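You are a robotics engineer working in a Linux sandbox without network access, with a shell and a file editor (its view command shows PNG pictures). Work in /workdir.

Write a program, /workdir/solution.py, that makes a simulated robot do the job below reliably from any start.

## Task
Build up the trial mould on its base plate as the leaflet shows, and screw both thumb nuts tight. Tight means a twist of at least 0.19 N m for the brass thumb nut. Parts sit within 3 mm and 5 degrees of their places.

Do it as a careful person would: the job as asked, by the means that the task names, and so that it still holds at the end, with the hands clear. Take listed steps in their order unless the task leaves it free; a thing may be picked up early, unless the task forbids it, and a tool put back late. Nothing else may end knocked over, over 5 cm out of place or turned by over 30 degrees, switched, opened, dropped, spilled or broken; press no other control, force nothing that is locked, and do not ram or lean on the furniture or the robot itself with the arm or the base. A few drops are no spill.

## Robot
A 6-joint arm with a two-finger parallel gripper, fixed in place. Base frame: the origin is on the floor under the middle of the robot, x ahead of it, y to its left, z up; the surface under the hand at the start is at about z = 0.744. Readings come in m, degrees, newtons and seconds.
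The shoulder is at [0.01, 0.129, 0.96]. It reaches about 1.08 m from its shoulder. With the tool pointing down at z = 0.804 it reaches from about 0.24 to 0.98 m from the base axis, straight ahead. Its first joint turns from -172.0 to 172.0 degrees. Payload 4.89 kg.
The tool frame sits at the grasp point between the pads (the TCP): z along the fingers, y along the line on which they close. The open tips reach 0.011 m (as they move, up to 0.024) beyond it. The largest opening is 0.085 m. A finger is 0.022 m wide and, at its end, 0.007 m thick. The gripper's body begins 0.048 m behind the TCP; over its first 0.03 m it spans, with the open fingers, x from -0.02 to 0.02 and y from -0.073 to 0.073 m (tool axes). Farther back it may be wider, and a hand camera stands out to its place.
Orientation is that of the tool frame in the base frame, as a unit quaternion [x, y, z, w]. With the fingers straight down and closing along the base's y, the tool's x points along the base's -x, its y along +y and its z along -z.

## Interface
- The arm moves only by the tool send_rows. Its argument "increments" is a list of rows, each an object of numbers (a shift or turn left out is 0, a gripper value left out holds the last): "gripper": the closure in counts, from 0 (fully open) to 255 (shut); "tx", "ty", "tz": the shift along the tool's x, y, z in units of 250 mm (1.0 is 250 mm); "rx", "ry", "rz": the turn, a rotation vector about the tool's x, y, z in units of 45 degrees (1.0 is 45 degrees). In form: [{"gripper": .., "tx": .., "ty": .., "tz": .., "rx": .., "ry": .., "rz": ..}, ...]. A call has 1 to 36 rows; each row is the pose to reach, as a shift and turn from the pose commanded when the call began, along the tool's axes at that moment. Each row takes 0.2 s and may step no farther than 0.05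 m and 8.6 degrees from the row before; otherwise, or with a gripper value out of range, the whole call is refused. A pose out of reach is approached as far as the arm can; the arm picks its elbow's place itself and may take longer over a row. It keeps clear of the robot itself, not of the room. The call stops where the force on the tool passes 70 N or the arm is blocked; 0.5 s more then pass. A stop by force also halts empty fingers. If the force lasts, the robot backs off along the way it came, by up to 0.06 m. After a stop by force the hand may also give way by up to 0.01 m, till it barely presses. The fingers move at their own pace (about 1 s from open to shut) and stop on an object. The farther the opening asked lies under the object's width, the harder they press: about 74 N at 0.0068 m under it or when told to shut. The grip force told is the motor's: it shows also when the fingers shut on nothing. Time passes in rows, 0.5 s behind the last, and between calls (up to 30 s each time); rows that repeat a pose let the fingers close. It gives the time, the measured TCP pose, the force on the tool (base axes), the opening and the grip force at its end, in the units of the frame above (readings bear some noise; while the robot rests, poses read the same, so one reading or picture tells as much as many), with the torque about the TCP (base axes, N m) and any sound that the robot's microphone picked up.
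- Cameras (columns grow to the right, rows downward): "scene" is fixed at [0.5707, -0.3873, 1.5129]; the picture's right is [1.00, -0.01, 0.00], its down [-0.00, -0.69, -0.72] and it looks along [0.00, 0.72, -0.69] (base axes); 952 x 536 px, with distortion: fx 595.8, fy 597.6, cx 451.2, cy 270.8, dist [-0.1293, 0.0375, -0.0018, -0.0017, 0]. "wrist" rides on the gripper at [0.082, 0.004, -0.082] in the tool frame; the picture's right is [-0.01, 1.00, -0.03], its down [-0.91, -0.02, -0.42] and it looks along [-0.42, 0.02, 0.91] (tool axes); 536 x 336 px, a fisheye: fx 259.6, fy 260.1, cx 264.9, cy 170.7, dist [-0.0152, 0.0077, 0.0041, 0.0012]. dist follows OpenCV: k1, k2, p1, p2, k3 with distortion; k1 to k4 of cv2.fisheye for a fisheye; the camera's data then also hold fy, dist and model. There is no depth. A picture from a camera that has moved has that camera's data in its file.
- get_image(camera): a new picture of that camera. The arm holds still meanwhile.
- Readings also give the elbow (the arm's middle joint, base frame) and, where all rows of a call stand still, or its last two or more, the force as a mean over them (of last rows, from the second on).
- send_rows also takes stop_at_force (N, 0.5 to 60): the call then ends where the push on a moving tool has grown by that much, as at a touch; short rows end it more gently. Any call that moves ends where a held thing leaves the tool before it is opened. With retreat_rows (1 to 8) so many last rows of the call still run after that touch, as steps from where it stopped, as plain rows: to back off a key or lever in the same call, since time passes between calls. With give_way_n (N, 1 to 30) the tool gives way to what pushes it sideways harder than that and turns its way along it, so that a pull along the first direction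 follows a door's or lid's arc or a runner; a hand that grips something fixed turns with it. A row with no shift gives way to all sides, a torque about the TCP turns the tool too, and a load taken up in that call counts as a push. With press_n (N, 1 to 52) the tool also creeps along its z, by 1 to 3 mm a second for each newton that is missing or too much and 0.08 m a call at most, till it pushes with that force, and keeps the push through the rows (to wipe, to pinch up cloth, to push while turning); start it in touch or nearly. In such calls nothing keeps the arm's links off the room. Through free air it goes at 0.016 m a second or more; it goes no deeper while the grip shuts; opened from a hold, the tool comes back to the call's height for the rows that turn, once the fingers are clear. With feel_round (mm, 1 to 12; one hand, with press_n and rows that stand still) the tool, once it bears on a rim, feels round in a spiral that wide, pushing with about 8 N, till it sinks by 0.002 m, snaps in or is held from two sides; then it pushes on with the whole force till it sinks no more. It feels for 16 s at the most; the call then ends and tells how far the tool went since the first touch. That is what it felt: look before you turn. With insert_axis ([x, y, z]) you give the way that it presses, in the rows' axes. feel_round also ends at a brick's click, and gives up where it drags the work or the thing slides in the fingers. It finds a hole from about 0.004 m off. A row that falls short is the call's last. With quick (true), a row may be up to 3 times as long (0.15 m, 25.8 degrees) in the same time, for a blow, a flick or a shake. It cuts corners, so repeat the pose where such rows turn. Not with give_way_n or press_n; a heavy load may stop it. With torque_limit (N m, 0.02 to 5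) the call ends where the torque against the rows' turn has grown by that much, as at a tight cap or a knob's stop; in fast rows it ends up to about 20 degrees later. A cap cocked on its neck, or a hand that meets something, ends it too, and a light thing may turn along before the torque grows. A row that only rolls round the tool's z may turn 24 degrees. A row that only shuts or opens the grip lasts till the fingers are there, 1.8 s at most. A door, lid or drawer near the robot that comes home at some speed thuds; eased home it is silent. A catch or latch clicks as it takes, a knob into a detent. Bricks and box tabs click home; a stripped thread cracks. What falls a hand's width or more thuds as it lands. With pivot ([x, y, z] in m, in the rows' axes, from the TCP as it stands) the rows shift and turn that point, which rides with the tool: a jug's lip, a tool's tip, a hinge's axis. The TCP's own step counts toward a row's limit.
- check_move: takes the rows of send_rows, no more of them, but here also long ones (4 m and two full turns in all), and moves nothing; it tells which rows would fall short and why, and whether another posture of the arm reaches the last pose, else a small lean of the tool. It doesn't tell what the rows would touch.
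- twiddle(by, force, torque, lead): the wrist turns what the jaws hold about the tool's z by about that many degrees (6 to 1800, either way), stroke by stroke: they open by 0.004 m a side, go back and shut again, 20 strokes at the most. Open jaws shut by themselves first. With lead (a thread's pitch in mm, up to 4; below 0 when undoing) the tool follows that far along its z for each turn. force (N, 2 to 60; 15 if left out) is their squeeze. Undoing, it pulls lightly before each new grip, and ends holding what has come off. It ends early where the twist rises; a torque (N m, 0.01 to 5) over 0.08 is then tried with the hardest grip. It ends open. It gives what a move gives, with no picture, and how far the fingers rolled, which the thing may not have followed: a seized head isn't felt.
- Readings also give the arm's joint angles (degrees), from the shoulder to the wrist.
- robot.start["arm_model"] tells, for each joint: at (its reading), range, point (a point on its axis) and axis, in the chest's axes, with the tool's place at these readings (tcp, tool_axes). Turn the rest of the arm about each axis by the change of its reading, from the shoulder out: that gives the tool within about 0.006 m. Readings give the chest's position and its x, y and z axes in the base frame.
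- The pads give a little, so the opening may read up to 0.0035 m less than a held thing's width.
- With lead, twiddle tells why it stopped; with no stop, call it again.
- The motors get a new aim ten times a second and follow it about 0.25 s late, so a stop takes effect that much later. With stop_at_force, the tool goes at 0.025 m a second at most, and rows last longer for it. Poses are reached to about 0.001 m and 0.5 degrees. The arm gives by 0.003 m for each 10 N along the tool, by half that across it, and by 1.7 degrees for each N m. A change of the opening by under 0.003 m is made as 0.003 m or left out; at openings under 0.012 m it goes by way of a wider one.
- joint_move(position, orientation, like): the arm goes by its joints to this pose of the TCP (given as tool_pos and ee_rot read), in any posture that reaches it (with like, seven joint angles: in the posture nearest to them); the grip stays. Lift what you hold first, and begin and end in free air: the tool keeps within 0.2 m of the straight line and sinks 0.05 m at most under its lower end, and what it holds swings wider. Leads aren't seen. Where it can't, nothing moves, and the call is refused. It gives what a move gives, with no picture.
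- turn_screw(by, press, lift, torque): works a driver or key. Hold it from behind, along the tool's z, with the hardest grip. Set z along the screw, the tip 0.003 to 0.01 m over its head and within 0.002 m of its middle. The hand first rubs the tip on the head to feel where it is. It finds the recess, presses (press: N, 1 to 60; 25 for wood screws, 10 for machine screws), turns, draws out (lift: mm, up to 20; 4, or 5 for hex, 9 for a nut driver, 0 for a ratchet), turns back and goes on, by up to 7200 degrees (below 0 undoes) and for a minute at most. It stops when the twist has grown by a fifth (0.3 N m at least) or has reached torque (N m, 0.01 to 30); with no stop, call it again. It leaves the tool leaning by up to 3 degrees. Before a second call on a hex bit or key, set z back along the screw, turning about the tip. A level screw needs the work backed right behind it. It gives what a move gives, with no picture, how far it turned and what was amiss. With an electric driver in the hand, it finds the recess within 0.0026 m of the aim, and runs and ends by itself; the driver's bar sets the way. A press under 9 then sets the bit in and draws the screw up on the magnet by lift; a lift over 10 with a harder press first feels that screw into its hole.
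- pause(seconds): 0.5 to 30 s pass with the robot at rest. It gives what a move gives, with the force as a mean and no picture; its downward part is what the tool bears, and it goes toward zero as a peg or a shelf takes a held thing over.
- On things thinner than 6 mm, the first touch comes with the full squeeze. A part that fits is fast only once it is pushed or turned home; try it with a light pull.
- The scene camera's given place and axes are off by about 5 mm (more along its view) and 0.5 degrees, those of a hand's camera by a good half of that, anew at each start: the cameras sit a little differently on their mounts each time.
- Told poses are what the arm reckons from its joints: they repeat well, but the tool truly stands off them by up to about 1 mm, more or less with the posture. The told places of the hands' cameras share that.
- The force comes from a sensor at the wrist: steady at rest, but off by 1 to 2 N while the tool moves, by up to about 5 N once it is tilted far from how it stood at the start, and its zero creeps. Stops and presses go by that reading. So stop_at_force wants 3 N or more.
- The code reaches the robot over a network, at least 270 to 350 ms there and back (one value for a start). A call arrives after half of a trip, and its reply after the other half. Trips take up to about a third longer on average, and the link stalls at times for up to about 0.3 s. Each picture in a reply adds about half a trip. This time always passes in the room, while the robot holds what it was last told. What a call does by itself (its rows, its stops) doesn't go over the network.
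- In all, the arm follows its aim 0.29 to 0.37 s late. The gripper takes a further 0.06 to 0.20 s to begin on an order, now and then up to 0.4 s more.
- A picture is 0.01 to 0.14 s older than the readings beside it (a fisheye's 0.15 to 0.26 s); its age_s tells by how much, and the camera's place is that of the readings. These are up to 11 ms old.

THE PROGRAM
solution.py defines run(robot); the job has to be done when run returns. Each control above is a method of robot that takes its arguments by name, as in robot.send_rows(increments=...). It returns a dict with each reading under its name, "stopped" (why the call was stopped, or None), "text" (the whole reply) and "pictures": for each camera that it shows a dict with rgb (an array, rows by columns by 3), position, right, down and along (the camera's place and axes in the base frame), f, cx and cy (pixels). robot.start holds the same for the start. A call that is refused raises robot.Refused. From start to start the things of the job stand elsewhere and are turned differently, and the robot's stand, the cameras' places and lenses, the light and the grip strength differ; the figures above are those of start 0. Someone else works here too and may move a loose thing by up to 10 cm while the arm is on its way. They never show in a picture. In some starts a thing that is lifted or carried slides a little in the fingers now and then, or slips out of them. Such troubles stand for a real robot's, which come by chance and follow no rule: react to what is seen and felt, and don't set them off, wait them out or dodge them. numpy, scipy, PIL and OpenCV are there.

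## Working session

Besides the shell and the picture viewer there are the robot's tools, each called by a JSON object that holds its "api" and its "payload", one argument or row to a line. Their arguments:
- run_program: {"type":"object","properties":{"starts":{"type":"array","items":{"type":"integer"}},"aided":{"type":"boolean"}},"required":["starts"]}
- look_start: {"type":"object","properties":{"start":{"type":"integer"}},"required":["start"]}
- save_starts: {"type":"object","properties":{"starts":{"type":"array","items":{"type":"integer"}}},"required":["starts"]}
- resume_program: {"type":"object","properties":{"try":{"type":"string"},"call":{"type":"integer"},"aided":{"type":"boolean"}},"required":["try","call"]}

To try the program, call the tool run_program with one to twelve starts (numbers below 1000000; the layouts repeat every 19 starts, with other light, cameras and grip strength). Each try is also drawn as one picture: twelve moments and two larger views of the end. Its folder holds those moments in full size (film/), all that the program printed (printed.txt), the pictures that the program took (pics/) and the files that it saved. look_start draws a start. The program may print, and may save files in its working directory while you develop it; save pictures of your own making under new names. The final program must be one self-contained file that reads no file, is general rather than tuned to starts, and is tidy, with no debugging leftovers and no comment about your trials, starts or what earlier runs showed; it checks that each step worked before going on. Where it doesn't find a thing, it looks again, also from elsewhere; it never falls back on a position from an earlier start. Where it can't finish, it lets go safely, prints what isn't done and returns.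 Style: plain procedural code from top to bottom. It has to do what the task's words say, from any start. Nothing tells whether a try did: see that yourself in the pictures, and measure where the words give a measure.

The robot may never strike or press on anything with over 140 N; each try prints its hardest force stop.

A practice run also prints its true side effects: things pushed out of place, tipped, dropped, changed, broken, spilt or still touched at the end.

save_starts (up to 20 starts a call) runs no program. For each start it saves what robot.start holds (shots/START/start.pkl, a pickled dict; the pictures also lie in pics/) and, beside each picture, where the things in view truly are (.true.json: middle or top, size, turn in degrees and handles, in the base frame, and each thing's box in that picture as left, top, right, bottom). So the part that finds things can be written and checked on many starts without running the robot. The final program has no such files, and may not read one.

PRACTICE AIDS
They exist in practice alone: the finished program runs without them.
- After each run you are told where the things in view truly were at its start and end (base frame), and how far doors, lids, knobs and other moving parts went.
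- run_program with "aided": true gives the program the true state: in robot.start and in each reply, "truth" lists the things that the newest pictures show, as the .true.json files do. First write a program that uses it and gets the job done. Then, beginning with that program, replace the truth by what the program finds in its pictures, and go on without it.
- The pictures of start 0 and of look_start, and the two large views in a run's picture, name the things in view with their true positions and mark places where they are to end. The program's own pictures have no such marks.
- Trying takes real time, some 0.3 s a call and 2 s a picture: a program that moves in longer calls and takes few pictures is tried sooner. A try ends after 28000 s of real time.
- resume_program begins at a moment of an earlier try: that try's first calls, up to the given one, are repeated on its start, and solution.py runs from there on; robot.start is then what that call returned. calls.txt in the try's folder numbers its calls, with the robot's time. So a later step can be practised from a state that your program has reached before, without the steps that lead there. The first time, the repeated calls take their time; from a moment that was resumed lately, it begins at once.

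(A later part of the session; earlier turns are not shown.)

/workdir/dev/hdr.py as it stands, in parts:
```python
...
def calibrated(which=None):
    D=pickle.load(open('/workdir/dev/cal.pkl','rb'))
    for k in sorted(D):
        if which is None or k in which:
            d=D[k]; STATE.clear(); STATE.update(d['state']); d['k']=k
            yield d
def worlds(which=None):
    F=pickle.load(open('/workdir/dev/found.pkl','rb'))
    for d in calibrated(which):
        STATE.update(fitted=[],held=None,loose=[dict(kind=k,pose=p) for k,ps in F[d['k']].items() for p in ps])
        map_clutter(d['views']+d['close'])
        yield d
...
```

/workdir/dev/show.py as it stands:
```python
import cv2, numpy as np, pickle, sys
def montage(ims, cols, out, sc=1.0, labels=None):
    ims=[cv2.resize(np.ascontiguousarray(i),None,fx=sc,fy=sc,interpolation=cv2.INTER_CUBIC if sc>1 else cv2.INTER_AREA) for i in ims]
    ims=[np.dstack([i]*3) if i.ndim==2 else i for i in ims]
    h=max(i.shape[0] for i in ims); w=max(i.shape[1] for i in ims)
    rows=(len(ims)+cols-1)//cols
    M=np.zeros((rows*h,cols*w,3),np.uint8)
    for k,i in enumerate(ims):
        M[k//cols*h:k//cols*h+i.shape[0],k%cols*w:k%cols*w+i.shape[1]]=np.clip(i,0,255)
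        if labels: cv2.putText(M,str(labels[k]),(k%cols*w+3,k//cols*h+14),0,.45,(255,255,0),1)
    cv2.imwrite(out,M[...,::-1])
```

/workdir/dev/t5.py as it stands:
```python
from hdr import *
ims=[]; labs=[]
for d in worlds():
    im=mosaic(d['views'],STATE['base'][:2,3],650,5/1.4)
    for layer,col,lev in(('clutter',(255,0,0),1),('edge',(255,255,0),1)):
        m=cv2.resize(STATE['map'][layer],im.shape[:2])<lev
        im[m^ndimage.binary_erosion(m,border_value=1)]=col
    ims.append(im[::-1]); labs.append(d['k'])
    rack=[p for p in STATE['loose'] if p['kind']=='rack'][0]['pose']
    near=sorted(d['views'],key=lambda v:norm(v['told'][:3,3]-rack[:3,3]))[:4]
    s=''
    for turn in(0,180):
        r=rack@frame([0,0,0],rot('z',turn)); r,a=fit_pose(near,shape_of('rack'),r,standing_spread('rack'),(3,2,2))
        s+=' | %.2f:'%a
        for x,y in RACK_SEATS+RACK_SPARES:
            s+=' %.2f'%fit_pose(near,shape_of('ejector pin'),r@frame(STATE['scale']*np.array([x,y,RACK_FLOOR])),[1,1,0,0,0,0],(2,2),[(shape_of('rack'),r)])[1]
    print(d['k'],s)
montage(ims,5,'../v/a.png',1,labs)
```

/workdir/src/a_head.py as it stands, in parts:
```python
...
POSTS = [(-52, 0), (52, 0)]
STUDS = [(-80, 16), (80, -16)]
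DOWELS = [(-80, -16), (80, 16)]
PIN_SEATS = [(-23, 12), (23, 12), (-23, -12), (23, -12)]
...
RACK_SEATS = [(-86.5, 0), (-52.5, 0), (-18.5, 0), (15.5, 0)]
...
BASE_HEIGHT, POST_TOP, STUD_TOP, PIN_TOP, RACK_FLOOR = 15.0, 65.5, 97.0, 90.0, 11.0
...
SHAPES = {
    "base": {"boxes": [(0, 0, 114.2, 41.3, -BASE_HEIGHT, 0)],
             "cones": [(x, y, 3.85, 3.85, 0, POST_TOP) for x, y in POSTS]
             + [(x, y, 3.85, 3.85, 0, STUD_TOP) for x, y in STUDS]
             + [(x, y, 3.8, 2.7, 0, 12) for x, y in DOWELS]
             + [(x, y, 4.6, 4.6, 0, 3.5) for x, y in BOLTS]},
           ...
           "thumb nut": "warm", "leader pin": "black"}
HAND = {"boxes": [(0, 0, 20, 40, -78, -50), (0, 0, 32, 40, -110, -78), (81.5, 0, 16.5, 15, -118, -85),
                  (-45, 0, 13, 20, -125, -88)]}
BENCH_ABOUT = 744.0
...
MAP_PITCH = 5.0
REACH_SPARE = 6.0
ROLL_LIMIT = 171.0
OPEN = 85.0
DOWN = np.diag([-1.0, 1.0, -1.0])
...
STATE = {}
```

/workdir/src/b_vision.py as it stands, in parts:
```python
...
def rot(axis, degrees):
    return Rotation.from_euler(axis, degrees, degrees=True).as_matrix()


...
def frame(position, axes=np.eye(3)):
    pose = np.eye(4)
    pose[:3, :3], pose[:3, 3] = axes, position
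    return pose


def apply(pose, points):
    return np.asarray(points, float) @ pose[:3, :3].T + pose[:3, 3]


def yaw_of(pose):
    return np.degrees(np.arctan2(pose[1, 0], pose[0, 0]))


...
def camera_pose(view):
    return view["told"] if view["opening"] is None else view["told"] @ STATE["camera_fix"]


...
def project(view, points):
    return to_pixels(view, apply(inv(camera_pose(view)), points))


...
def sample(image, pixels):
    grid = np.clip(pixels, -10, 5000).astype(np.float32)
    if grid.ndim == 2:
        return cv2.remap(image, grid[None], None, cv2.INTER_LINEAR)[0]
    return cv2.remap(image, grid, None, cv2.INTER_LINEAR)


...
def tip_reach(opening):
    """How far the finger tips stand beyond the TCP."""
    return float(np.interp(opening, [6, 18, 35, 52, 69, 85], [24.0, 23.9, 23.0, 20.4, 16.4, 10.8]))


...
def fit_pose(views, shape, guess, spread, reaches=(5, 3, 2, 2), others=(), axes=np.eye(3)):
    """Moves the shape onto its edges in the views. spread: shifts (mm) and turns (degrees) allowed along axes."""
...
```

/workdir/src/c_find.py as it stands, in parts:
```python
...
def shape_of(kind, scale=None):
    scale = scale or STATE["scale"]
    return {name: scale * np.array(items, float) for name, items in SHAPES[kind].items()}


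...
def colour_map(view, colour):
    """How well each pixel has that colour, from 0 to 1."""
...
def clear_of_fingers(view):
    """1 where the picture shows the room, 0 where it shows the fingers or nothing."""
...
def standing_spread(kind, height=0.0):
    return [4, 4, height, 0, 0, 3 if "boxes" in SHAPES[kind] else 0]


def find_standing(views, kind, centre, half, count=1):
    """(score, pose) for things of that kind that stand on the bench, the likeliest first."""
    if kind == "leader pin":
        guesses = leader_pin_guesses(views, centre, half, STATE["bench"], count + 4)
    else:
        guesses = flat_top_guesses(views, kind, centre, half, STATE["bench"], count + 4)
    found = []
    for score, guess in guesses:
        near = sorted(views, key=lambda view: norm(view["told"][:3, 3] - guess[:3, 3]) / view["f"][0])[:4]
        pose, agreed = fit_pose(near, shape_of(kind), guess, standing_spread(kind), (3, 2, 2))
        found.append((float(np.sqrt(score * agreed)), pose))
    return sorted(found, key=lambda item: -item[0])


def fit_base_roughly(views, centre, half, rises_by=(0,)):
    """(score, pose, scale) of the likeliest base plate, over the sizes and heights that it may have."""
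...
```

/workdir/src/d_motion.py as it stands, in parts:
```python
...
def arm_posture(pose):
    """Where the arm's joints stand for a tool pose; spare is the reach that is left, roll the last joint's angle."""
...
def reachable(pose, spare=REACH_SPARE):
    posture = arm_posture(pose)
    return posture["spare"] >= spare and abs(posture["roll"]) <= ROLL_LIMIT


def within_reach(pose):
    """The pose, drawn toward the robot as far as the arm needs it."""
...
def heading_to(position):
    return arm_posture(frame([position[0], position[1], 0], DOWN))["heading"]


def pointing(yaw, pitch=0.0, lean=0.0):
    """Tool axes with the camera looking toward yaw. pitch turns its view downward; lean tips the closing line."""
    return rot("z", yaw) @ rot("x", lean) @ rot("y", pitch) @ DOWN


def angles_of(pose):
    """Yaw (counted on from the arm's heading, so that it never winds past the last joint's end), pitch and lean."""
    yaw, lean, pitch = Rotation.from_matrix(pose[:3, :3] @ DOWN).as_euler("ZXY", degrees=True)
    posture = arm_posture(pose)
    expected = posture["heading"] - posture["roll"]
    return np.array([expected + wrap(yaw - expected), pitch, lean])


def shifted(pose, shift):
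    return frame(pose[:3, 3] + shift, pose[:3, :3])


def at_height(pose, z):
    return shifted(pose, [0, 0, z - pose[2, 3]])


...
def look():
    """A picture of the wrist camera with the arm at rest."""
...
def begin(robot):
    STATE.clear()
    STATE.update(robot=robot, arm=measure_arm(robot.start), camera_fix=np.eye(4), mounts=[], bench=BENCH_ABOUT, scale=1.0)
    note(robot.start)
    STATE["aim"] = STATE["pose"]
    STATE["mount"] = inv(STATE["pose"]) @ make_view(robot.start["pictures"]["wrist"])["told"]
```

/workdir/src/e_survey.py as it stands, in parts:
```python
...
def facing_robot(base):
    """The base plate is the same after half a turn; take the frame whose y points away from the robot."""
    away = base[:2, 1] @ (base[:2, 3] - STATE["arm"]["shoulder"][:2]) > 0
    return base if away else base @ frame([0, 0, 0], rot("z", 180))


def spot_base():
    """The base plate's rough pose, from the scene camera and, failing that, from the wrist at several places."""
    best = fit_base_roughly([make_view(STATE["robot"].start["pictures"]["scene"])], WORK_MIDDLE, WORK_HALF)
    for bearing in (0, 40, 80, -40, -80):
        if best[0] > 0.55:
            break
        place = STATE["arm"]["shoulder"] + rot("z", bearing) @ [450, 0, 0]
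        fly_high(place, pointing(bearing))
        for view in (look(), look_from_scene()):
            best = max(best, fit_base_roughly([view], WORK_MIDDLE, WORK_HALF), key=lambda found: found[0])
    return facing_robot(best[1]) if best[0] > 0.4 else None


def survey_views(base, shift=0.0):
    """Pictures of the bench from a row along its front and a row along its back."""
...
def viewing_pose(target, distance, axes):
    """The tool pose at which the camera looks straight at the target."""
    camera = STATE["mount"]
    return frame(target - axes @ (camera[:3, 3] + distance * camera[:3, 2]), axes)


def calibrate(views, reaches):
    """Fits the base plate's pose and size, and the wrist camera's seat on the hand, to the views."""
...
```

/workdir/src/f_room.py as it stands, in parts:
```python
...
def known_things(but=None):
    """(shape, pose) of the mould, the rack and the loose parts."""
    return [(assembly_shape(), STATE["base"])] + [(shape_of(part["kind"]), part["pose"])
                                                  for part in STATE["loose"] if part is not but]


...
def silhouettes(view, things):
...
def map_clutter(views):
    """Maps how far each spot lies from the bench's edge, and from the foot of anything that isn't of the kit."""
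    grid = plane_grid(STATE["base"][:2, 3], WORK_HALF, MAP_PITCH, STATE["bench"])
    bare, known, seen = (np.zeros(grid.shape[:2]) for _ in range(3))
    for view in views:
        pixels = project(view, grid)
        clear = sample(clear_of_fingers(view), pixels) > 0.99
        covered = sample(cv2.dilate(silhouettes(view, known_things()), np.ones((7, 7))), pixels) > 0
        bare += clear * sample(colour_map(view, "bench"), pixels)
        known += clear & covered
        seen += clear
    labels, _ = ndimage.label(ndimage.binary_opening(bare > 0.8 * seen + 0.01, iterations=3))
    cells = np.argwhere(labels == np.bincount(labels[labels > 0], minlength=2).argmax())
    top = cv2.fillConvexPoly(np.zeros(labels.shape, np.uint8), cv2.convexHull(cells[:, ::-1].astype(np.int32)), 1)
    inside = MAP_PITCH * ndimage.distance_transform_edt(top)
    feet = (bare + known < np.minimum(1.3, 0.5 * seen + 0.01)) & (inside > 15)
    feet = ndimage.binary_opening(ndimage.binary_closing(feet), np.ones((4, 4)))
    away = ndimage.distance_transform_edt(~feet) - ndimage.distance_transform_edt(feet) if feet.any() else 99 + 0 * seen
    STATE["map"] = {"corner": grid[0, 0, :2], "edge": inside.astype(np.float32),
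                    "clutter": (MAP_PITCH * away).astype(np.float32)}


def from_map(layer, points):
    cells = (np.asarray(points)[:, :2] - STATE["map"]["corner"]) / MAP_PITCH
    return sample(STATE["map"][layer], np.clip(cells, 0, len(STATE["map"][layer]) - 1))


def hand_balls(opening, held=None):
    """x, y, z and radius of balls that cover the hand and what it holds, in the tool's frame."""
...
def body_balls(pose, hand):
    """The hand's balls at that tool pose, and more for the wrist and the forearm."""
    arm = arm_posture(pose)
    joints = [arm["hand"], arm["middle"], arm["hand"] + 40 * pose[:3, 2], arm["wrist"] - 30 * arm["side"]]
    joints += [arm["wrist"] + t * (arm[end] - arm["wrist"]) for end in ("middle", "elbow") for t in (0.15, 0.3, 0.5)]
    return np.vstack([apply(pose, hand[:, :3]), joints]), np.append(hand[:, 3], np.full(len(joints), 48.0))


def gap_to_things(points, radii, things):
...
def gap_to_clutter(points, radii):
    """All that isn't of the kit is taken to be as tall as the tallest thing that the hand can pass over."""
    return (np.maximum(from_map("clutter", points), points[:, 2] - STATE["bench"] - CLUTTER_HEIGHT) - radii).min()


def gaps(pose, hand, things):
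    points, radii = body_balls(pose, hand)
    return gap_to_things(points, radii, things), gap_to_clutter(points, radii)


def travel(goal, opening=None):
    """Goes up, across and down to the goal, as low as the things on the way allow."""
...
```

View /workdir/v/a.png

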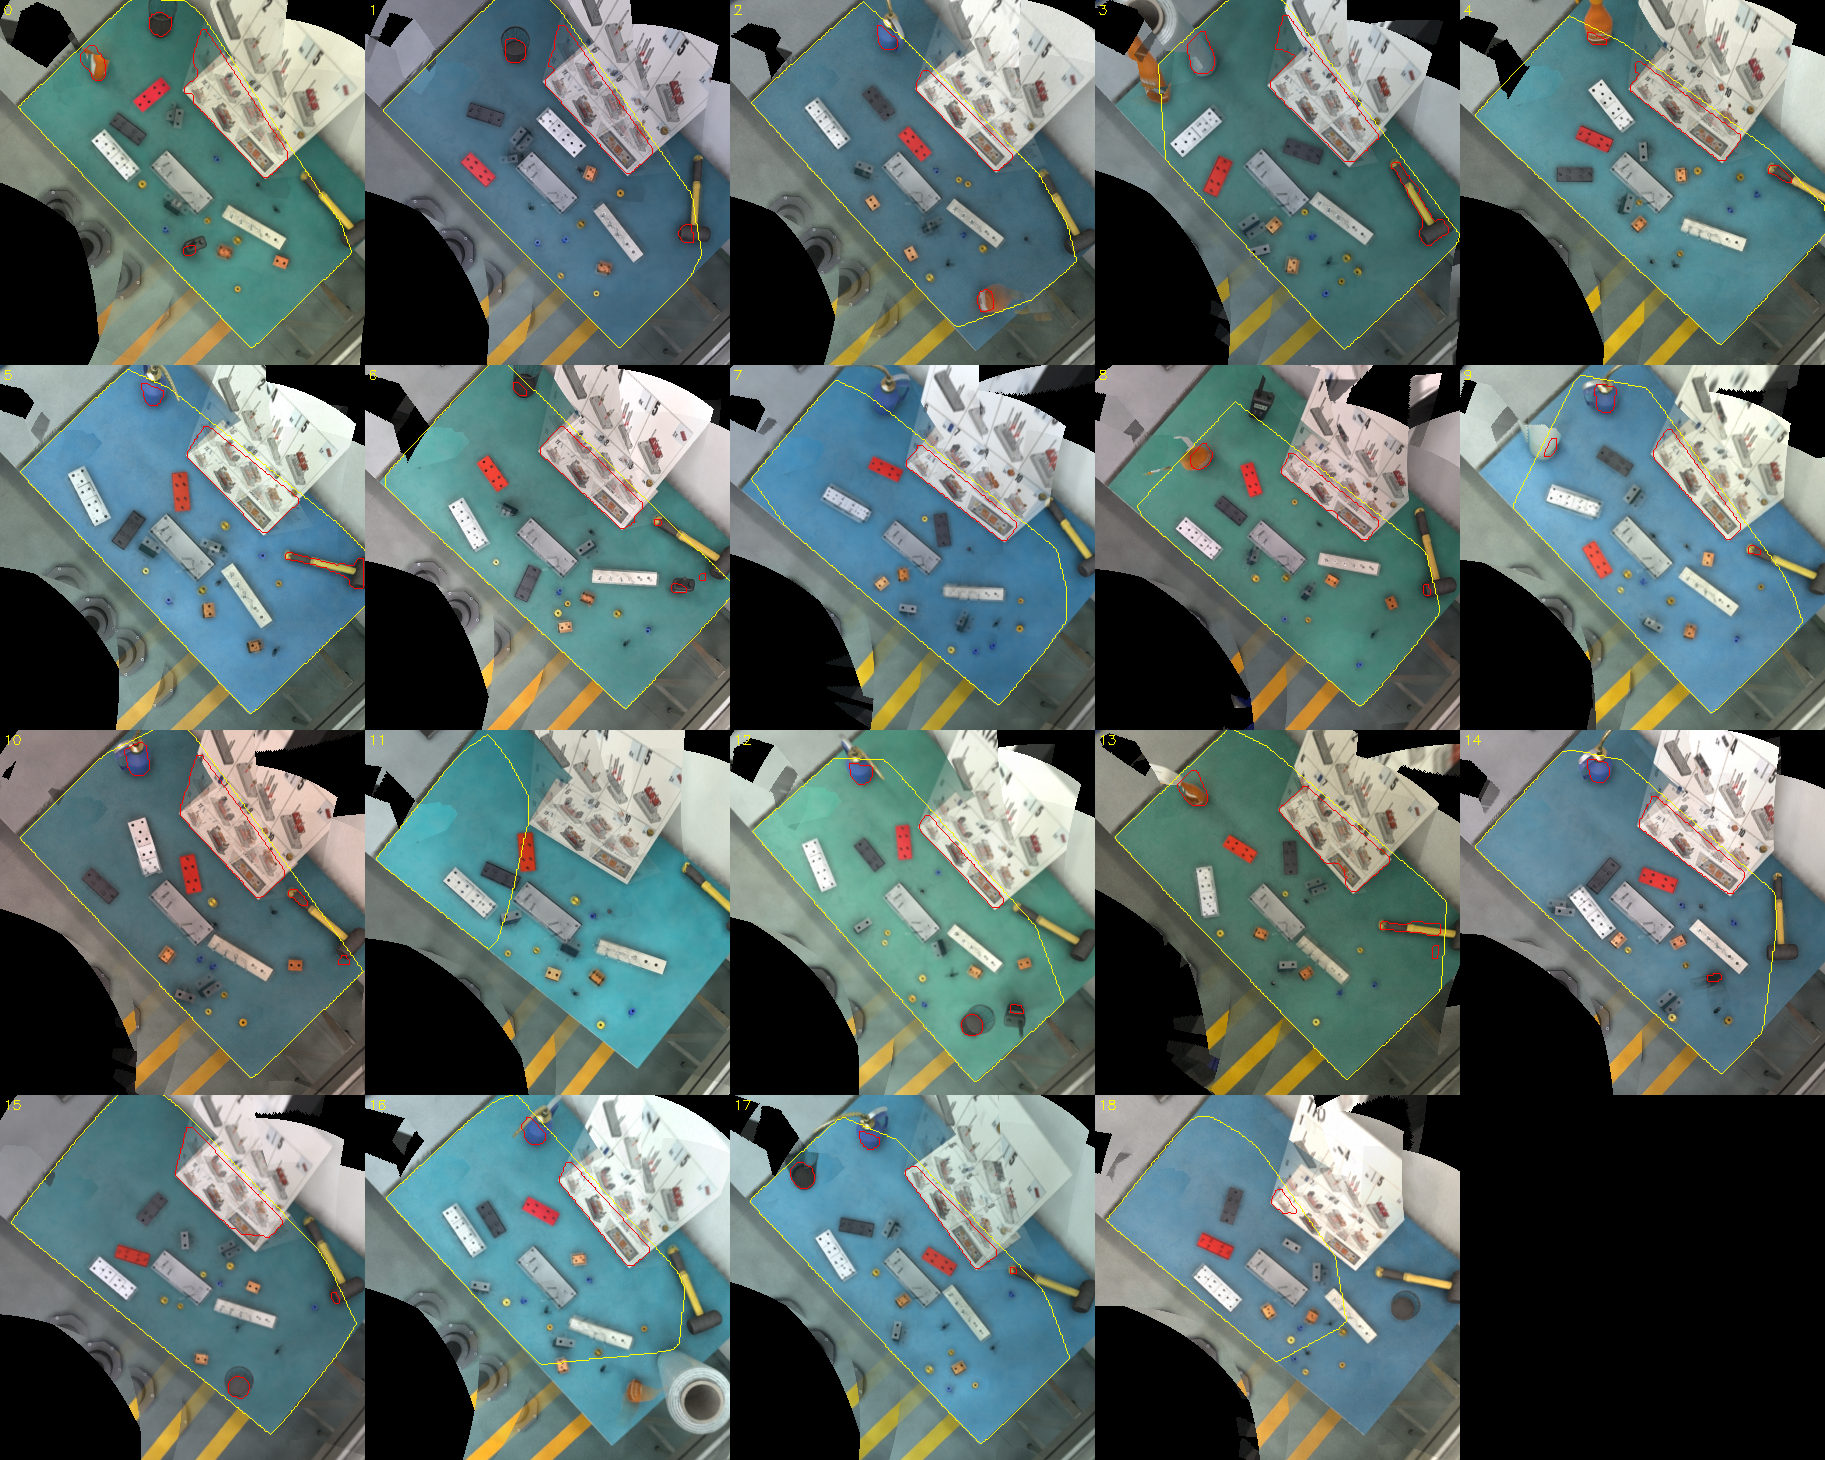

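```bash
cd /workdir && python3 - <<'EOF'
s=open('src/f_room.py').read()
a=s.index("    bare, known, seen = "); b=s.index("    away = ndimage.distance")
s=s[:a]+'''    barest, strange, seen = (np.zeros(grid.shape[:2]) for _ in range(3))
    for view in views:
        pixels, way = project(view, grid), camera_pose(view)[:3, 3] - grid
        clear = sample(clear_of_fingers(view), pixels) > 0.99
        kit = sample(cv2.dilate(silhouettes(view, known_things()), np.ones((7, 7))), pixels) > 0
        bare = np.maximum(sample(colour_map(view, "bench"), pixels), kit)
        weight = clear * (way[..., 2] / norm(way, axis=2)) ** 6 * np.where(kit, 0.5, 1)
        barest = np.maximum(barest, cv2.blur(clear * bare, (3, 3)))
        strange, seen = strange + weight * (1 - bare), seen + weight
    labels, _ = ndimage.label(ndimage.binary_opening(barest > 0.95, iterations=6))
    cells = np.argwhere(labels == np.bincount(labels[labels > 0], minlength=1).argmax())
    corners = cv2.boxPoints(cv2.minAreaRect(cells[:, ::-1].astype(np.int32)))
    top = cv2.fillConvexPoly(np.zeros(labels.shape, np.uint8), np.round(corners).astype(np.int32), 1)
    inside = MAP_PITCH * ndimage.distance_transform_edt(top)
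    feet = ndimage.binary_opening(ndimage.binary_closing((strange > 0.55 * seen) & (inside > 15)), np.ones((4, 4)))
'''+s[b:]
open('src/f_room.py','w').write(s)
s=open('dev/t5.py').read()
s=s[:s.index("    rack=[")]+"montage(ims,5,'../v/a.png',.9,labs)\n"
open('dev/t5.py','w').write(s)
EOF
cd dev; python3 t5.py
```

```text
(no output)
```

View /workdir/v/a.png

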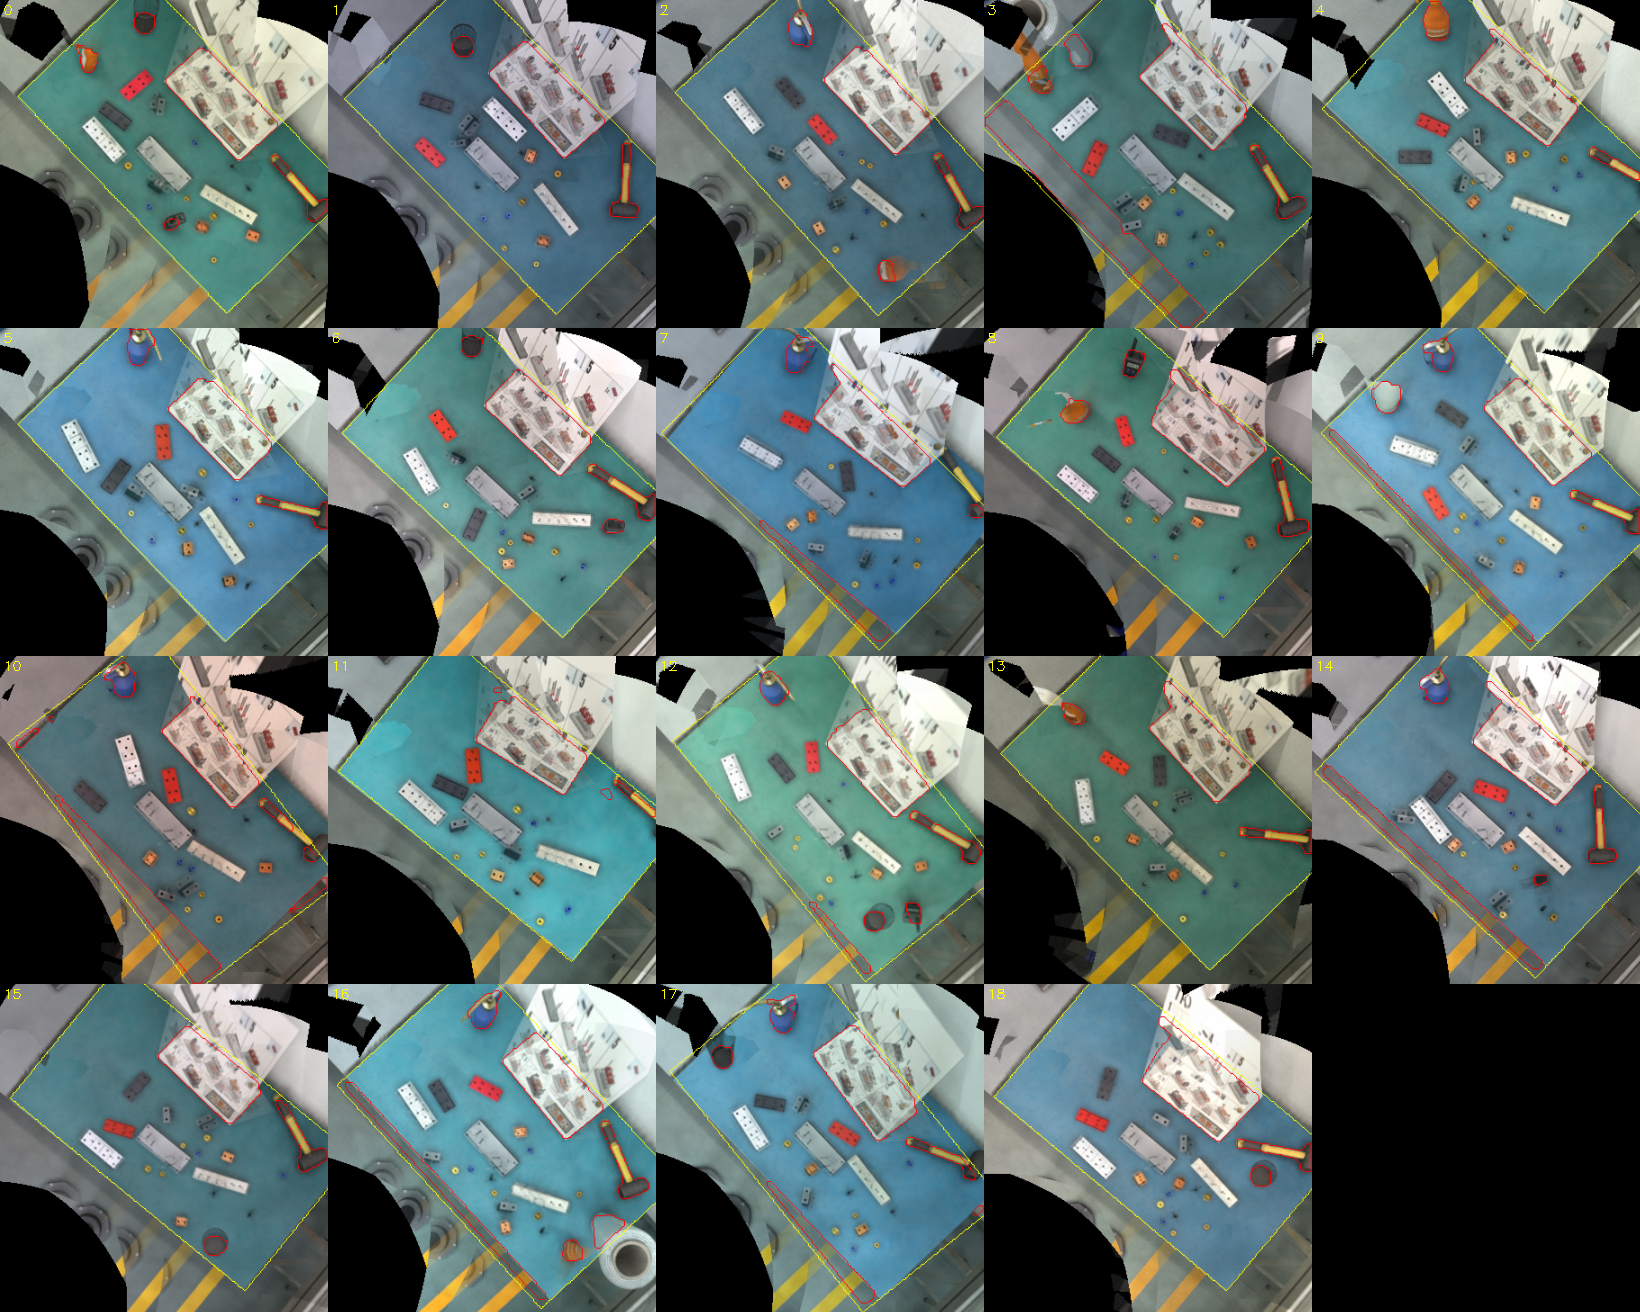

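```bash
cd /workdir && python3 - <<'EOF'
s=open('src/f_room.py').read()
a=s.index("    barest, strange, seen = "); b=s.index("    corners = cv2.boxPoints")
s=s[:a]+'''    bare, strange, seen = (np.zeros(grid.shape[:2]) for _ in range(3))
    for view in views:
        pixels, way = project(view, grid), camera_pose(view)[:3, 3] - grid
        bench = sample(colour_map(view, "bench"), pixels)
        kit = sample(cv2.dilate(silhouettes(view, known_things()), np.ones((7, 7))), pixels) > 0
        weight = (sample(clear_of_fingers(view), pixels) > 0.99) * (way[..., 2] / norm(way, axis=2)) ** 6 * (1 - kit / 2)
        bare, strange, seen = bare + weight * bench, strange + weight * (1 - bench) * ~kit, seen + weight
    cells = np.argwhere(ndimage.binary_opening(bare > 0.7 * seen, iterations=6))
'''+s[b:]
open('src/f_room.py','w').write(s)
s=open('dev/t5.py').read()
s=s.replace("    ims.append(","""    lab,n=ndimage.label(STATE['map']['clutter']<0)
    print(d['k'],'front %.0f'%from_map('edge',apply(STATE['base'],[[0,-100,0]]))[0],[tuple(int(5*x) for x in sorted(cv2.minAreaRect(np.argwhere(lab==i+1).astype(np.int32))[1])) for i in range(n)])
    ims.append(""")
open('dev/t5.py','w').write(s)
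EOF
cd dev; python3 t5.py
```

```text
Traceback (most recent call last):
  File "/workdir/dev/t5.py", line 3, in <module>
    for d in worlds():
             ~~~~~~^^
  File "/workdir/dev/hdr.py", line 37, in worlds
    map_clutter(d['views']+d['close'])
    ~~~~~~~~~~~^^^^^^^^^^^^^^^^^^^^^^^
  File "/workdir/src/f_room.py", line 56, in map_clutter
    top = cv2.fillConvexPoly(np.zeros(labels.shape, np.uint8), np.round(corners).astype(np.int32), 1)
                                      ^^^^^^
NameError: name 'labels' is not defined
```

```bash
cd /workdir && sed -i 's/np.zeros(labels.shape, np.uint8)/np.zeros(seen.shape, np.uint8)/' src/f_room.py && cd dev && python3 t5.py
```

```text
0 front 134 [(40, 55), (102, 314), (227, 444), (80, 110), (75, 80)]
1 front 137 [(110, 295), (227, 462), (75, 80)]
2 front 134 [(60, 80), (114, 316), (216, 422), (90, 140)]
3 front 134 [(122, 319), (243, 540), (82, 120), (80, 139)]
4 front 134 [(39, 226), (246, 530), (100, 150)]
5 front 137 [(106, 290), (213, 404), (105, 140)]
6 front 137 [(50, 80), (107, 327), (223, 433), (80, 80)]
7 front 134 [(50, 100), (188, 481), (90, 115)]
8 front 134 [(118, 320), (240, 492), (95, 110), (73, 107)]
9 front 133 [(99, 306), (214, 437), (115, 125), (102, 136)]
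10 front 137 [(123, 321), (223, 531), (108, 138)]
11 front 135 [(40, 40), (187, 429)]
12 front 134 [(75, 80), (55, 80), (119, 319), (235, 425), (98, 127)]
13 front 134 [(90, 283), (209, 499), (69, 127)]
14 front 137 [(35, 45), (110, 310), (234, 534), (111, 124)]
15 front 137 [(75, 90), (125, 321), (211, 403)]
16 front 134 [(75, 80), (130, 131), (122, 321), (212, 414), (100, 176)]
17 front 137 [(113, 317), (258, 444), (80, 85), (127, 141)]
18 front 134 [(75, 80), (106, 298), (265, 517)]
```

```bash
cd /workdir && python3 - <<'EOF'
s=open('src/a_head.py').read()
s=s.replace('''HAND = {''','''# The leaflet's steps: the part, its places, the height of its seat, and the height at which it meets its guides.
STEPS = [("stop collar", POSTS, 0, POST_TOP),
         ("ejector plate", [(0, 0)], 10, POST_TOP),
         ("ejector pin", PIN_SEATS, 17, 22),
         ("retainer plate", [(0, 0)], 22, PIN_TOP),
         ("return spring", POSTS, 32, POST_TOP),
         ("riser block", [(-80, 0), (80, 0)], 0, STUD_TOP),
         ("core plate", [(0, 0)], 59, STUD_TOP),
         ("core insert", [(-23, 0), (23, 0)], 69, PIN_TOP),
         ("thumb nut", STUDS, 79, STUD_TOP),
         ("leader pin", DOWELS, 67, 79)]
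# A part's width between the pads, and the height of the finger tips over its underside.
GRIPS = {"stop collar": (19.5, 1.8), "ejector plate": (50, 2.5), "ejector pin": (7.9, 55), "retainer plate": (50, 2.2),
         "return spring": (17.6, 10), "riser block": (57.8, 45), "core plate": (58, 4), "core insert": (44, 12),
         "thumb nut": (24.8, 5), "leader pin": (11.9, 24)}
HAND = {''')
open('src/a_head.py','w').write(s)
s=open('src/d_motion.py').read()
s=s.replace("bench=BENCH_ABOUT, scale=1.0)","bench=BENCH_ABOUT, scale=1.0,\n                 loose=[], fitted=[], held=None)")
open('src/d_motion.py','w').write(s)
s=open('src/e_survey.py').read()
s=s.replace("if best[0] > 0.55:","if best[0] > 0.45:")
s+='''def nearest_views(views, pose, count=4):
    return sorted(views, key=lambda view: norm(view["told"][:3, 3] - pose[:3, 3]) / view["f"][0])[:count]


def pins_in_rack(views, rack):
    """Settles which way round the rack stands, and gives (score, pose) for a pin in each of its seats."""
    views, shape = nearest_views(views, rack["pose"]), shape_of("rack")
    ways = [fit_pose(views, shape, rack["pose"] @ frame([0, 0, 0], rot("z", turn)), standing_spread("rack"), (3, 2, 2))
            for turn in (0, 180)]
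    rack["pose"] = max(ways, key=lambda way: way[1])[0]
    seats = [rack["pose"] @ frame(STATE["scale"] * np.array([x, y, RACK_FLOOR])) for x, y in RACK_SEATS]
    return [fit_pose(views, shape_of("ejector pin"), seat, [1, 1, 0, 0, 0, 0], (2, 2), [(shape, rack["pose"])])[::-1]
            for seat in seats]


def take_stock(views):
    """Lists the rack and the loose parts that the views show."""
    middle, STATE["loose"] = apply(STATE["base"], [60, 0, 0]), []
    for kind, count in [("rack", 1)] + [(kind, len(places)) for kind, places, _, _ in STEPS]:
        if kind == "ejector pin":
            found = [pin for rack in STATE["loose"] if rack["kind"] == "rack" for pin in pins_in_rack(views, rack)]
        else:
            found = find_standing(views, kind, middle, 480, count)
        STATE["loose"] += [{"kind": kind, "pose": pose} for score, pose in found[:count] if score > 0.42]


def close_views():
    """Pictures of the bare base plate from all round and from near by."""
    middle, hand, views = apply(STATE["base"], [0, 0, 25]), hand_balls(OPEN), []
    for turn, pitch, lean in ((160, 20, 0), (110, 0, 15), (55, 25, 0), (0, -20, 0), (0, 10, 20), (-55, 0, -20), (-130, 20, 0)):
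        pose = viewing_pose(middle, 240, pointing(heading_to(middle) + turn, pitch, lean))
        pose = within_reach(at_height(pose, max(pose[2, 3], STATE["bench"] + 165)))
        while min(gaps(pose, hand, known_things())) < 20:
            pose = within_reach(shifted(pose, [0, 0, 20]))
        travel(pose, OPEN)
        views.append(look())
    for turn in (0, 180):
        over = frame(middle + [0, 0, 125], pointing(yaw_of(STATE["base"]) + turn))
        for pose in (over, shifted(over, [0, 0, -105])):
            if gaps(pose, hand, [])[1] > 10:
                travel(pose, 40)
                views.append(look())
    return views


def survey():
    """Finds the base plate, the parts and what else stands about. False if there is no base plate."""
    base = spot_base()
    if base is None:
        return False
    views = survey_views(base)
    _, base, STATE["scale"] = fit_base_roughly(nearest_views(views, base), base[:2, 3], 40, (-15, -7.5, 0, 7.5, 15))
    if base is None:
        return False
    STATE["base"] = facing_robot(base)
    calibrate(views, (4, 3, 2, 2, 2))
    log('rough scale %.3f bench %.1f' % (STATE['scale'], STATE['bench']))  #D
    take_stock(views)
    map_clutter(views)
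    views += close_views()
    bench = STATE["bench"]
    agreed = calibrate(views, (6, 5, 4, 3, 2, 2, 2, 2, 2))
    for part in STATE["loose"]:
        part["pose"] = fit_pose(nearest_views(views, part["pose"]), shape_of(part["kind"]),
                                shifted(part["pose"], [0, 0, STATE["bench"] - bench]), standing_spread(part["kind"]))[0]
    if len(STATE["loose"]) <= sum(len(places) for _, places, _, _ in STEPS):
        take_stock(views)
    map_clutter(views)
    log('survey %.2f scale %.3f bench %.1f parts %d' % (agreed, STATE['scale'], STATE['bench'], len(STATE['loose'])))  #D
    return agreed > 0.45


'''
open('src/e_survey.py','w').write(s)
s=open('src/c_find.py').read()
s=s.replace('''        near = sorted(views, key=lambda view: norm(view["told"][:3, 3] - guess[:3, 3]) / view["f"][0])[:4]
        pose, agreed = fit_pose(near, shape''','''        pose, agreed = fit_pose(nearest_views(views, guess), shape''')
open('src/c_find.py','w').write(s)
EOF
cat > src/g_pick.py <<'EOF'
# ---------------------------------------------------------------- picking up and setting down

def is_round(kind):
    return "boxes" not in SHAPES[kind]


def grasp_pose(spot, axes, width):
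    """The tool pose at which the pads meet a part over the spot and reach down to the spot's height."""
    tip = tip_reach(width)
    lowest = min((axes @ [x, y, tip])[2] for x in (-11, 11) for y in (-width / 2 - 6, width / 2 + 6))
    return at_height(frame(spot - axes @ [0, 0, tip - 9], axes), spot[2] - lowest)


def grasp_choices(part):
    """(cost, tool pose, width) for the ways to take a part. An upright hand costs least; a tilted one reaches farther."""
    kind, pose = part["kind"], part["pose"]
    width, tips = STATE["scale"] * np.array(GRIPS[kind])
    if is_round(kind):
        sides = [(turn, width, 0) for turn in range(0, 360, 10)]
    else:
        length = 2 * shape_of(kind)["boxes"][0][2]
        sides = [(0, width, 0), (180, width, 0)] + [(turn, length, REGRIP_COST) for turn in (90, 270) if length < 70]
    long = not is_round(kind) and length > 100
    for turn, across, cost in sides:
        for pitch in (0, 3, -3, 6, -6, 10, -10, 15, -15, 21, -21, 28, -28, 35, -35, 42, 50):
            for lean in (0, 3, -3, 6, -6) if long else (0,):
                axes = pointing(yaw_of(pose) + turn, pitch, lean)
                for along in (0, -0.15, 0.15, -0.3, 0.3) if long else (0,):
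                    askew = lean or along or abs(pitch) > (0 if kind == "thumb nut" else 10)
                    spot = apply(pose, [along * length if along else 0, 0, tips])
                    yield (cost + abs(pitch) + 6 * abs(lean) + 80 * abs(along) + REGRIP_COST * bool(askew),
                           grasp_pose(spot, axes, across), across)


def crowding(pose, hand, things):
    """A cost that grows as the hand and the arm come near other things; infinite where they would touch a part."""
    points, radii = body_balls(pose, hand)
    behind_fingers = (pose[:3, 3] - points) @ pose[:3, 2] > 30
    to_things = min(gap_to_things(points, radii, things), (points[:, 2] - radii)[behind_fingers].min() - STATE["bench"] - 5)
    to_clutter = gap_to_clutter(points, radii)
    if to_things < 1:
        return np.inf
    return 1.5 * max(0, 10 - to_things) ** 2 + 0.04 * max(0, 50 - to_clutter) ** 2


def plan_grasp(part):
    """The cheapest grasp that the arm reaches, or None."""
    things, best, hands = known_things(but=part), {"cost": np.inf}, {}
    for cost, pose, width in sorted(grasp_choices(part), key=lambda choice: choice[0]):
        if cost >= best["cost"]:
            break
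        if not (reachable(pose, REACH_SPARE + 3) and reachable(shifted(pose, [0, 0, 50]))):
            continue
        for play in (14, 8):
            opening = min(width + play, OPEN)
            if opening not in hands:
                hands[opening] = hand_balls(opening)
            total = cost + 14 - play + abs(arm_posture(pose)["roll"] - 60) / 100 + crowding(pose, hands[opening], things)
            if total < best["cost"]:
                best = {"cost": total, "pose": pose, "width": width, "opening": opening, "regrip": cost >= REGRIP_COST}
    return best if "pose" in best else None


EOF
sed -i 's/^OPEN = 85.0/OPEN = 85.0\nREGRIP_COST = 40.0  # of a grasp after which the part has to be set down and taken anew/' src/a_head.py
cat > dev/t6.py <<'EOF'
from hdr import *
for d in worlds([int(a) for a in sys.argv[1:]] or None):
    STATE['loose']+=[dict(kind='ejector pin',pose=p) for s,p in pins_in_rack(d['views'],STATE['loose'][0])]
    t=time.time()
    for part in STATE['loose'][1:]:
        g=plan_grasp(part); r=norm(part['pose'][:2,3]-STATE['arm']['shoulder'][:2])
        if g is None: print(d['k'],part['kind'],'%.0f'%r,'NONE')
        elif g['cost']>12: print(d['k'],part['kind'],'r %.0f cost %.0f roll %.0f'%(r,g['cost'],arm_posture(g['pose'])['roll']),angles_of(g['pose'])[1:].round(),'play %.0f'%(g['opening']-g['width']),'gaps %.0f %.0f'%gaps(g['pose'],hand_balls(g['opening']),known_things(part)),'R'*g['regrip'])
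    if time.time()-t>6: print('   t',time.time()-t)
EOF
cd dev; export OMP_NUM_THREADS=1; python3 t6.py
```

```text
0 stop collar r 641 cost 91 roll -167 [28.  0.] play 8 gaps 9 32 R
0 thumb nut r 718 cost 54 roll -5 [10.  0.] play 14 gaps 9 42 R
0 return spring r 781 cost 20 roll -2 [-10.   0.] play 14 gaps 52 35 
0 riser block r 788 cost 57 roll 55 [-10.   0.] play 14 gaps 62 16 
0 core insert r 662 cost 91 roll 97 [28.  0.] play 14 gaps 32 26 R
0 leader pin r 879 cost 16 roll -30 [-6.  0.] play 14 gaps 37 35 
0 leader pin r 855 cost 119 roll 119 [42. -0.] play 14 gaps 9 21 R
0 ejector pin r 732 cost 12 roll 3 [10.  0.] play 14 gaps 11 44 
   t 6.6255714893341064
1 core plate r 874 cost 100 roll 85 [0. 0.] play 8 gaps 54 2 
1 thumb nut r 902 cost 32 roll -9 [0. 0.] play 14 gaps 32 22 
1 core insert r 851 cost 28 roll 48 [0. 0.] play 14 gaps 30 24 
2 thumb nut r 765 cost 51 roll -23 [-10.   0.] play 14 gaps 10 50 R
2 leader pin r 918 cost 68 roll 76 [-28.   0.] play 14 gaps 38 56 R
3 ejector plate r 917 cost 84 roll 57 [-6.  0.] play 8 gaps 36 8 
3 stop collar r 786 cost 15 roll 75 [-3.  0.] play 8 gaps 8 168 
3 leader pin r 950 cost 67 roll -22 [-10.   0.] play 14 gaps 29 12 
4 core plate r 917 cost 56 roll 105 [3. 0.] play 8 gaps 48 16 
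4 stop collar r 700 cost 35 roll -9 [6. 0.] play 14 gaps 6 220 
4 thumb nut r 934 cost 57 roll -21 [-15.   0.] play 14 gaps 12 45 R
4 thumb nut r 1042 cost 93 roll 144 [42.  0.] play 14 gaps 20 34 R
4 return spring r 1064 cost 103 roll 152 [50.  0.] play 14 gaps 7 77 R
5 ejector plate r 613 cost 55 roll 0 [0. 0.] play 14 gaps 9 252 R
5 thumb nut r 822 cost 37 roll -55 [0. 0.] play 14 gaps 33 20 
5 return spring r 856 cost 16 roll -16 [-6.  0.] play 14 gaps 21 35 
6 leader pin r 785 cost 19 roll -64 [-6.  0.] play 14 gaps 12 33 
7 retainer plate 945 NONE
7 stop collar r 973 cost 55 roll 16 [-15.   0.] play 14 gaps 31 161 R
7 thumb nut r 937 cost 46 roll 20 [-6.  0.] play 14 gaps 45 234 R
8 stop collar r 939 cost 74 roll -5 [-10.   0.] play 14 gaps 27 10 
8 core insert r 989 cost 62 roll -8 [-21.   0.] play 14 gaps 55 102 R
8 leader pin r 935 cost 56 roll -13 [-10.   0.] play 14 gaps 57 16 
9 stop collar r 970 cost 56 roll -15 [-15.   0.] play 14 gaps 59 52 R
9 core insert r 852 cost 15 roll 36 [0. 0.] play 14 gaps 16 31 
10 riser block r 658 cost 31 roll 69 [0. 0.] play 8 gaps 6 301 
10 core insert r 983 cost 101 roll 17 [-21.   0.] play 14 gaps 42 119 R
10 leader pin r 999 cost 78 roll 132 [28. -0.] play 14 gaps 99 35 R
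11 retainer plate r 944 cost 20 roll -40 [-10.   0.] play 14 gaps 27 35 
12 retainer plate r 971 cost 87 roll 131 [10.  0.] play 14 gaps 30 32 R
12 return spring r 958 cost 53 roll 0 [-10.   0.] play 14 gaps 30 18 
12 core insert r 1023 cost 666 roll -1 [-28.   0.] play 14 gaps 47 -68 R
12 core insert r 853 cost 98 roll 132 [21.  0.] play 14 gaps 20 20 R
12 ejector pin r 897 cost 23 roll 93 [-10.   0.] play 14 gaps 13 32 
13 ejector plate r 889 cost 42 roll -55 [0. 0.] play 14 gaps 76 18 
13 riser block r 890 cost 55 roll 11 [-10.   0.] play 14 gaps 34 39 R
14 return spring r 925 cost 104 roll -127 [42.  0.] play 14 gaps 16 27 R
14 leader pin r 873 cost 14 roll 67 [-10.   0.] play 14 gaps 20 40 
14 ejector pin r 817 cost 19 roll 20 [10.  0.] play 14 gaps 9 36 
14 ejector pin r 824 cost 19 roll 28 [10.  0.] play 14 gaps 11 35 
14 ejector pin r 832 cost 19 roll 26 [10.  0.] play 14 gaps 11 36 
14 ejector pin r 841 cost 18 roll 14 [10.  0.] play 14 gaps 9 37 
15 stop collar r 778 cost 28 roll -10 [0. 0.] play 14 gaps 6 125 
15 return spring r 1013 cost 124 roll -150 [42.  0.] play 14 gaps 29 19 R
15 riser block r 901 cost 98 roll 16 [-10.   0.] play 14 gaps 34 15 R
15 leader pin r 743 cost 69 roll 3 [-28.   0.] play 14 gaps 15 46 R
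15 leader pin r 831 cost 77 roll 53 [35.  0.] play 14 gaps 99 44 R
15 ejector pin r 767 cost 14 roll 79 [-10.   0.] play 14 gaps 12 41 
15 ejector pin r 786 cost 26 roll 13 [10.  0.] play 14 gaps 12 30 
15 ejector pin r 805 cost 26 roll 12 [10.  0.] play 14 gaps 12 31 
16 stop collar r 854 cost 64 roll 56 [-21.   0.] play 14 gaps 15 42 R
16 core insert r 531 cost 40 roll 79 [0. 0.] play 14 gaps 33 181 R
17 retainer plate r 896 cost 49 roll 66 [0. 0.] play 8 gaps 25 17 
17 return spring r 1039 cost 76 roll -20 [-35.   0.] play 14 gaps 19 46 R
17 core insert r 702 cost 27 roll 82 [10.  0.] play 8 gaps 7 214 
18 riser block r 840 cost 34 roll -13 [-10.   0.] play 14 gaps 46 26 
18 riser block r 823 cost 44 roll 38 [0. 0.] play 8 gaps 35 19 
```

```bash
cd /workdir/dev; export OMP_NUM_THREADS=1; cat > t7.py <<'EOF'
from hdr import *
F=pickle.load(open('found.pkl','rb'))
for d in calibrated([int(a) for a in sys.argv[1:]] or None):
    fine=dict(STATE); views=d['views']
    STATE.update(camera_fix=np.eye(4),bench=744.,scale=1.)
    _, base, STATE["scale"] = fit_base_roughly(nearest_views(views, fine['base']), fine['base'][:2, 3], 40, (-15, -7.5, 0, 7.5, 15))
    STATE['base']=facing_robot(base); calibrate(views,(4,3,2,2,2))
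    take_stock(views)
    e=[min(norm(p['pose'][:2,3]-q[:2,3]) for q in F[d['k']][p['kind']]) for p in STATE['loose'] if p['kind']!='ejector pin']
    print(d['k'],'dscale %.3f dbench %.1f n %d maxerr %.1f'%(STATE['scale']-fine['scale'],STATE['bench']-fine['bench'],len(STATE['loose']),max(e)))
EOF
(python3 t7.py 0 1 2 3 4 5 6 7 8 9 > /tmp/a & python3 t7.py 10 11 12 13 14 15 16 17 18 > /tmp/b; wait; cat /tmp/a /tmp/b)
```

```text
0 dscale 0.003 dbench -10.8 n 20 maxerr 3.4
1 dscale 0.001 dbench -2.9 n 20 maxerr 1.7
2 dscale 0.000 dbench 1.7 n 20 maxerr 0.4
3 dscale 0.001 dbench -0.2 n 20 maxerr 0.9
4 dscale -0.000 dbench 3.6 n 20 maxerr 1.0
5 dscale 0.001 dbench -0.6 n 20 maxerr 1.2
6 dscale 0.001 dbench 2.3 n 20 maxerr 0.6
7 dscale 0.001 dbench -4.6 n 20 maxerr 1.0
8 dscale -0.001 dbench -1.7 n 18 maxerr 5.1
9 dscale 0.001 dbench -1.9 n 20 maxerr 1.2
10 dscale 0.001 dbench -3.1 n 20 maxerr 2.3
11 dscale 0.001 dbench 4.6 n 20 maxerr 1.1
12 dscale 0.001 dbench -2.6 n 20 maxerr 0.8
13 dscale 0.000 dbench -0.5 n 20 maxerr 1.2
14 dscale 0.000 dbench 1.8 n 20 maxerr 1.1
15 dscale 0.002 dbench -4.3 n 20 maxerr 1.0
16 dscale 0.001 dbench -3.4 n 20 maxerr 2.1
17 dscale 0.002 dbench -1.5 n 20 maxerr 0.8
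18 dscale 0.002 dbench -4.5 n 20 maxerr 1.9
```

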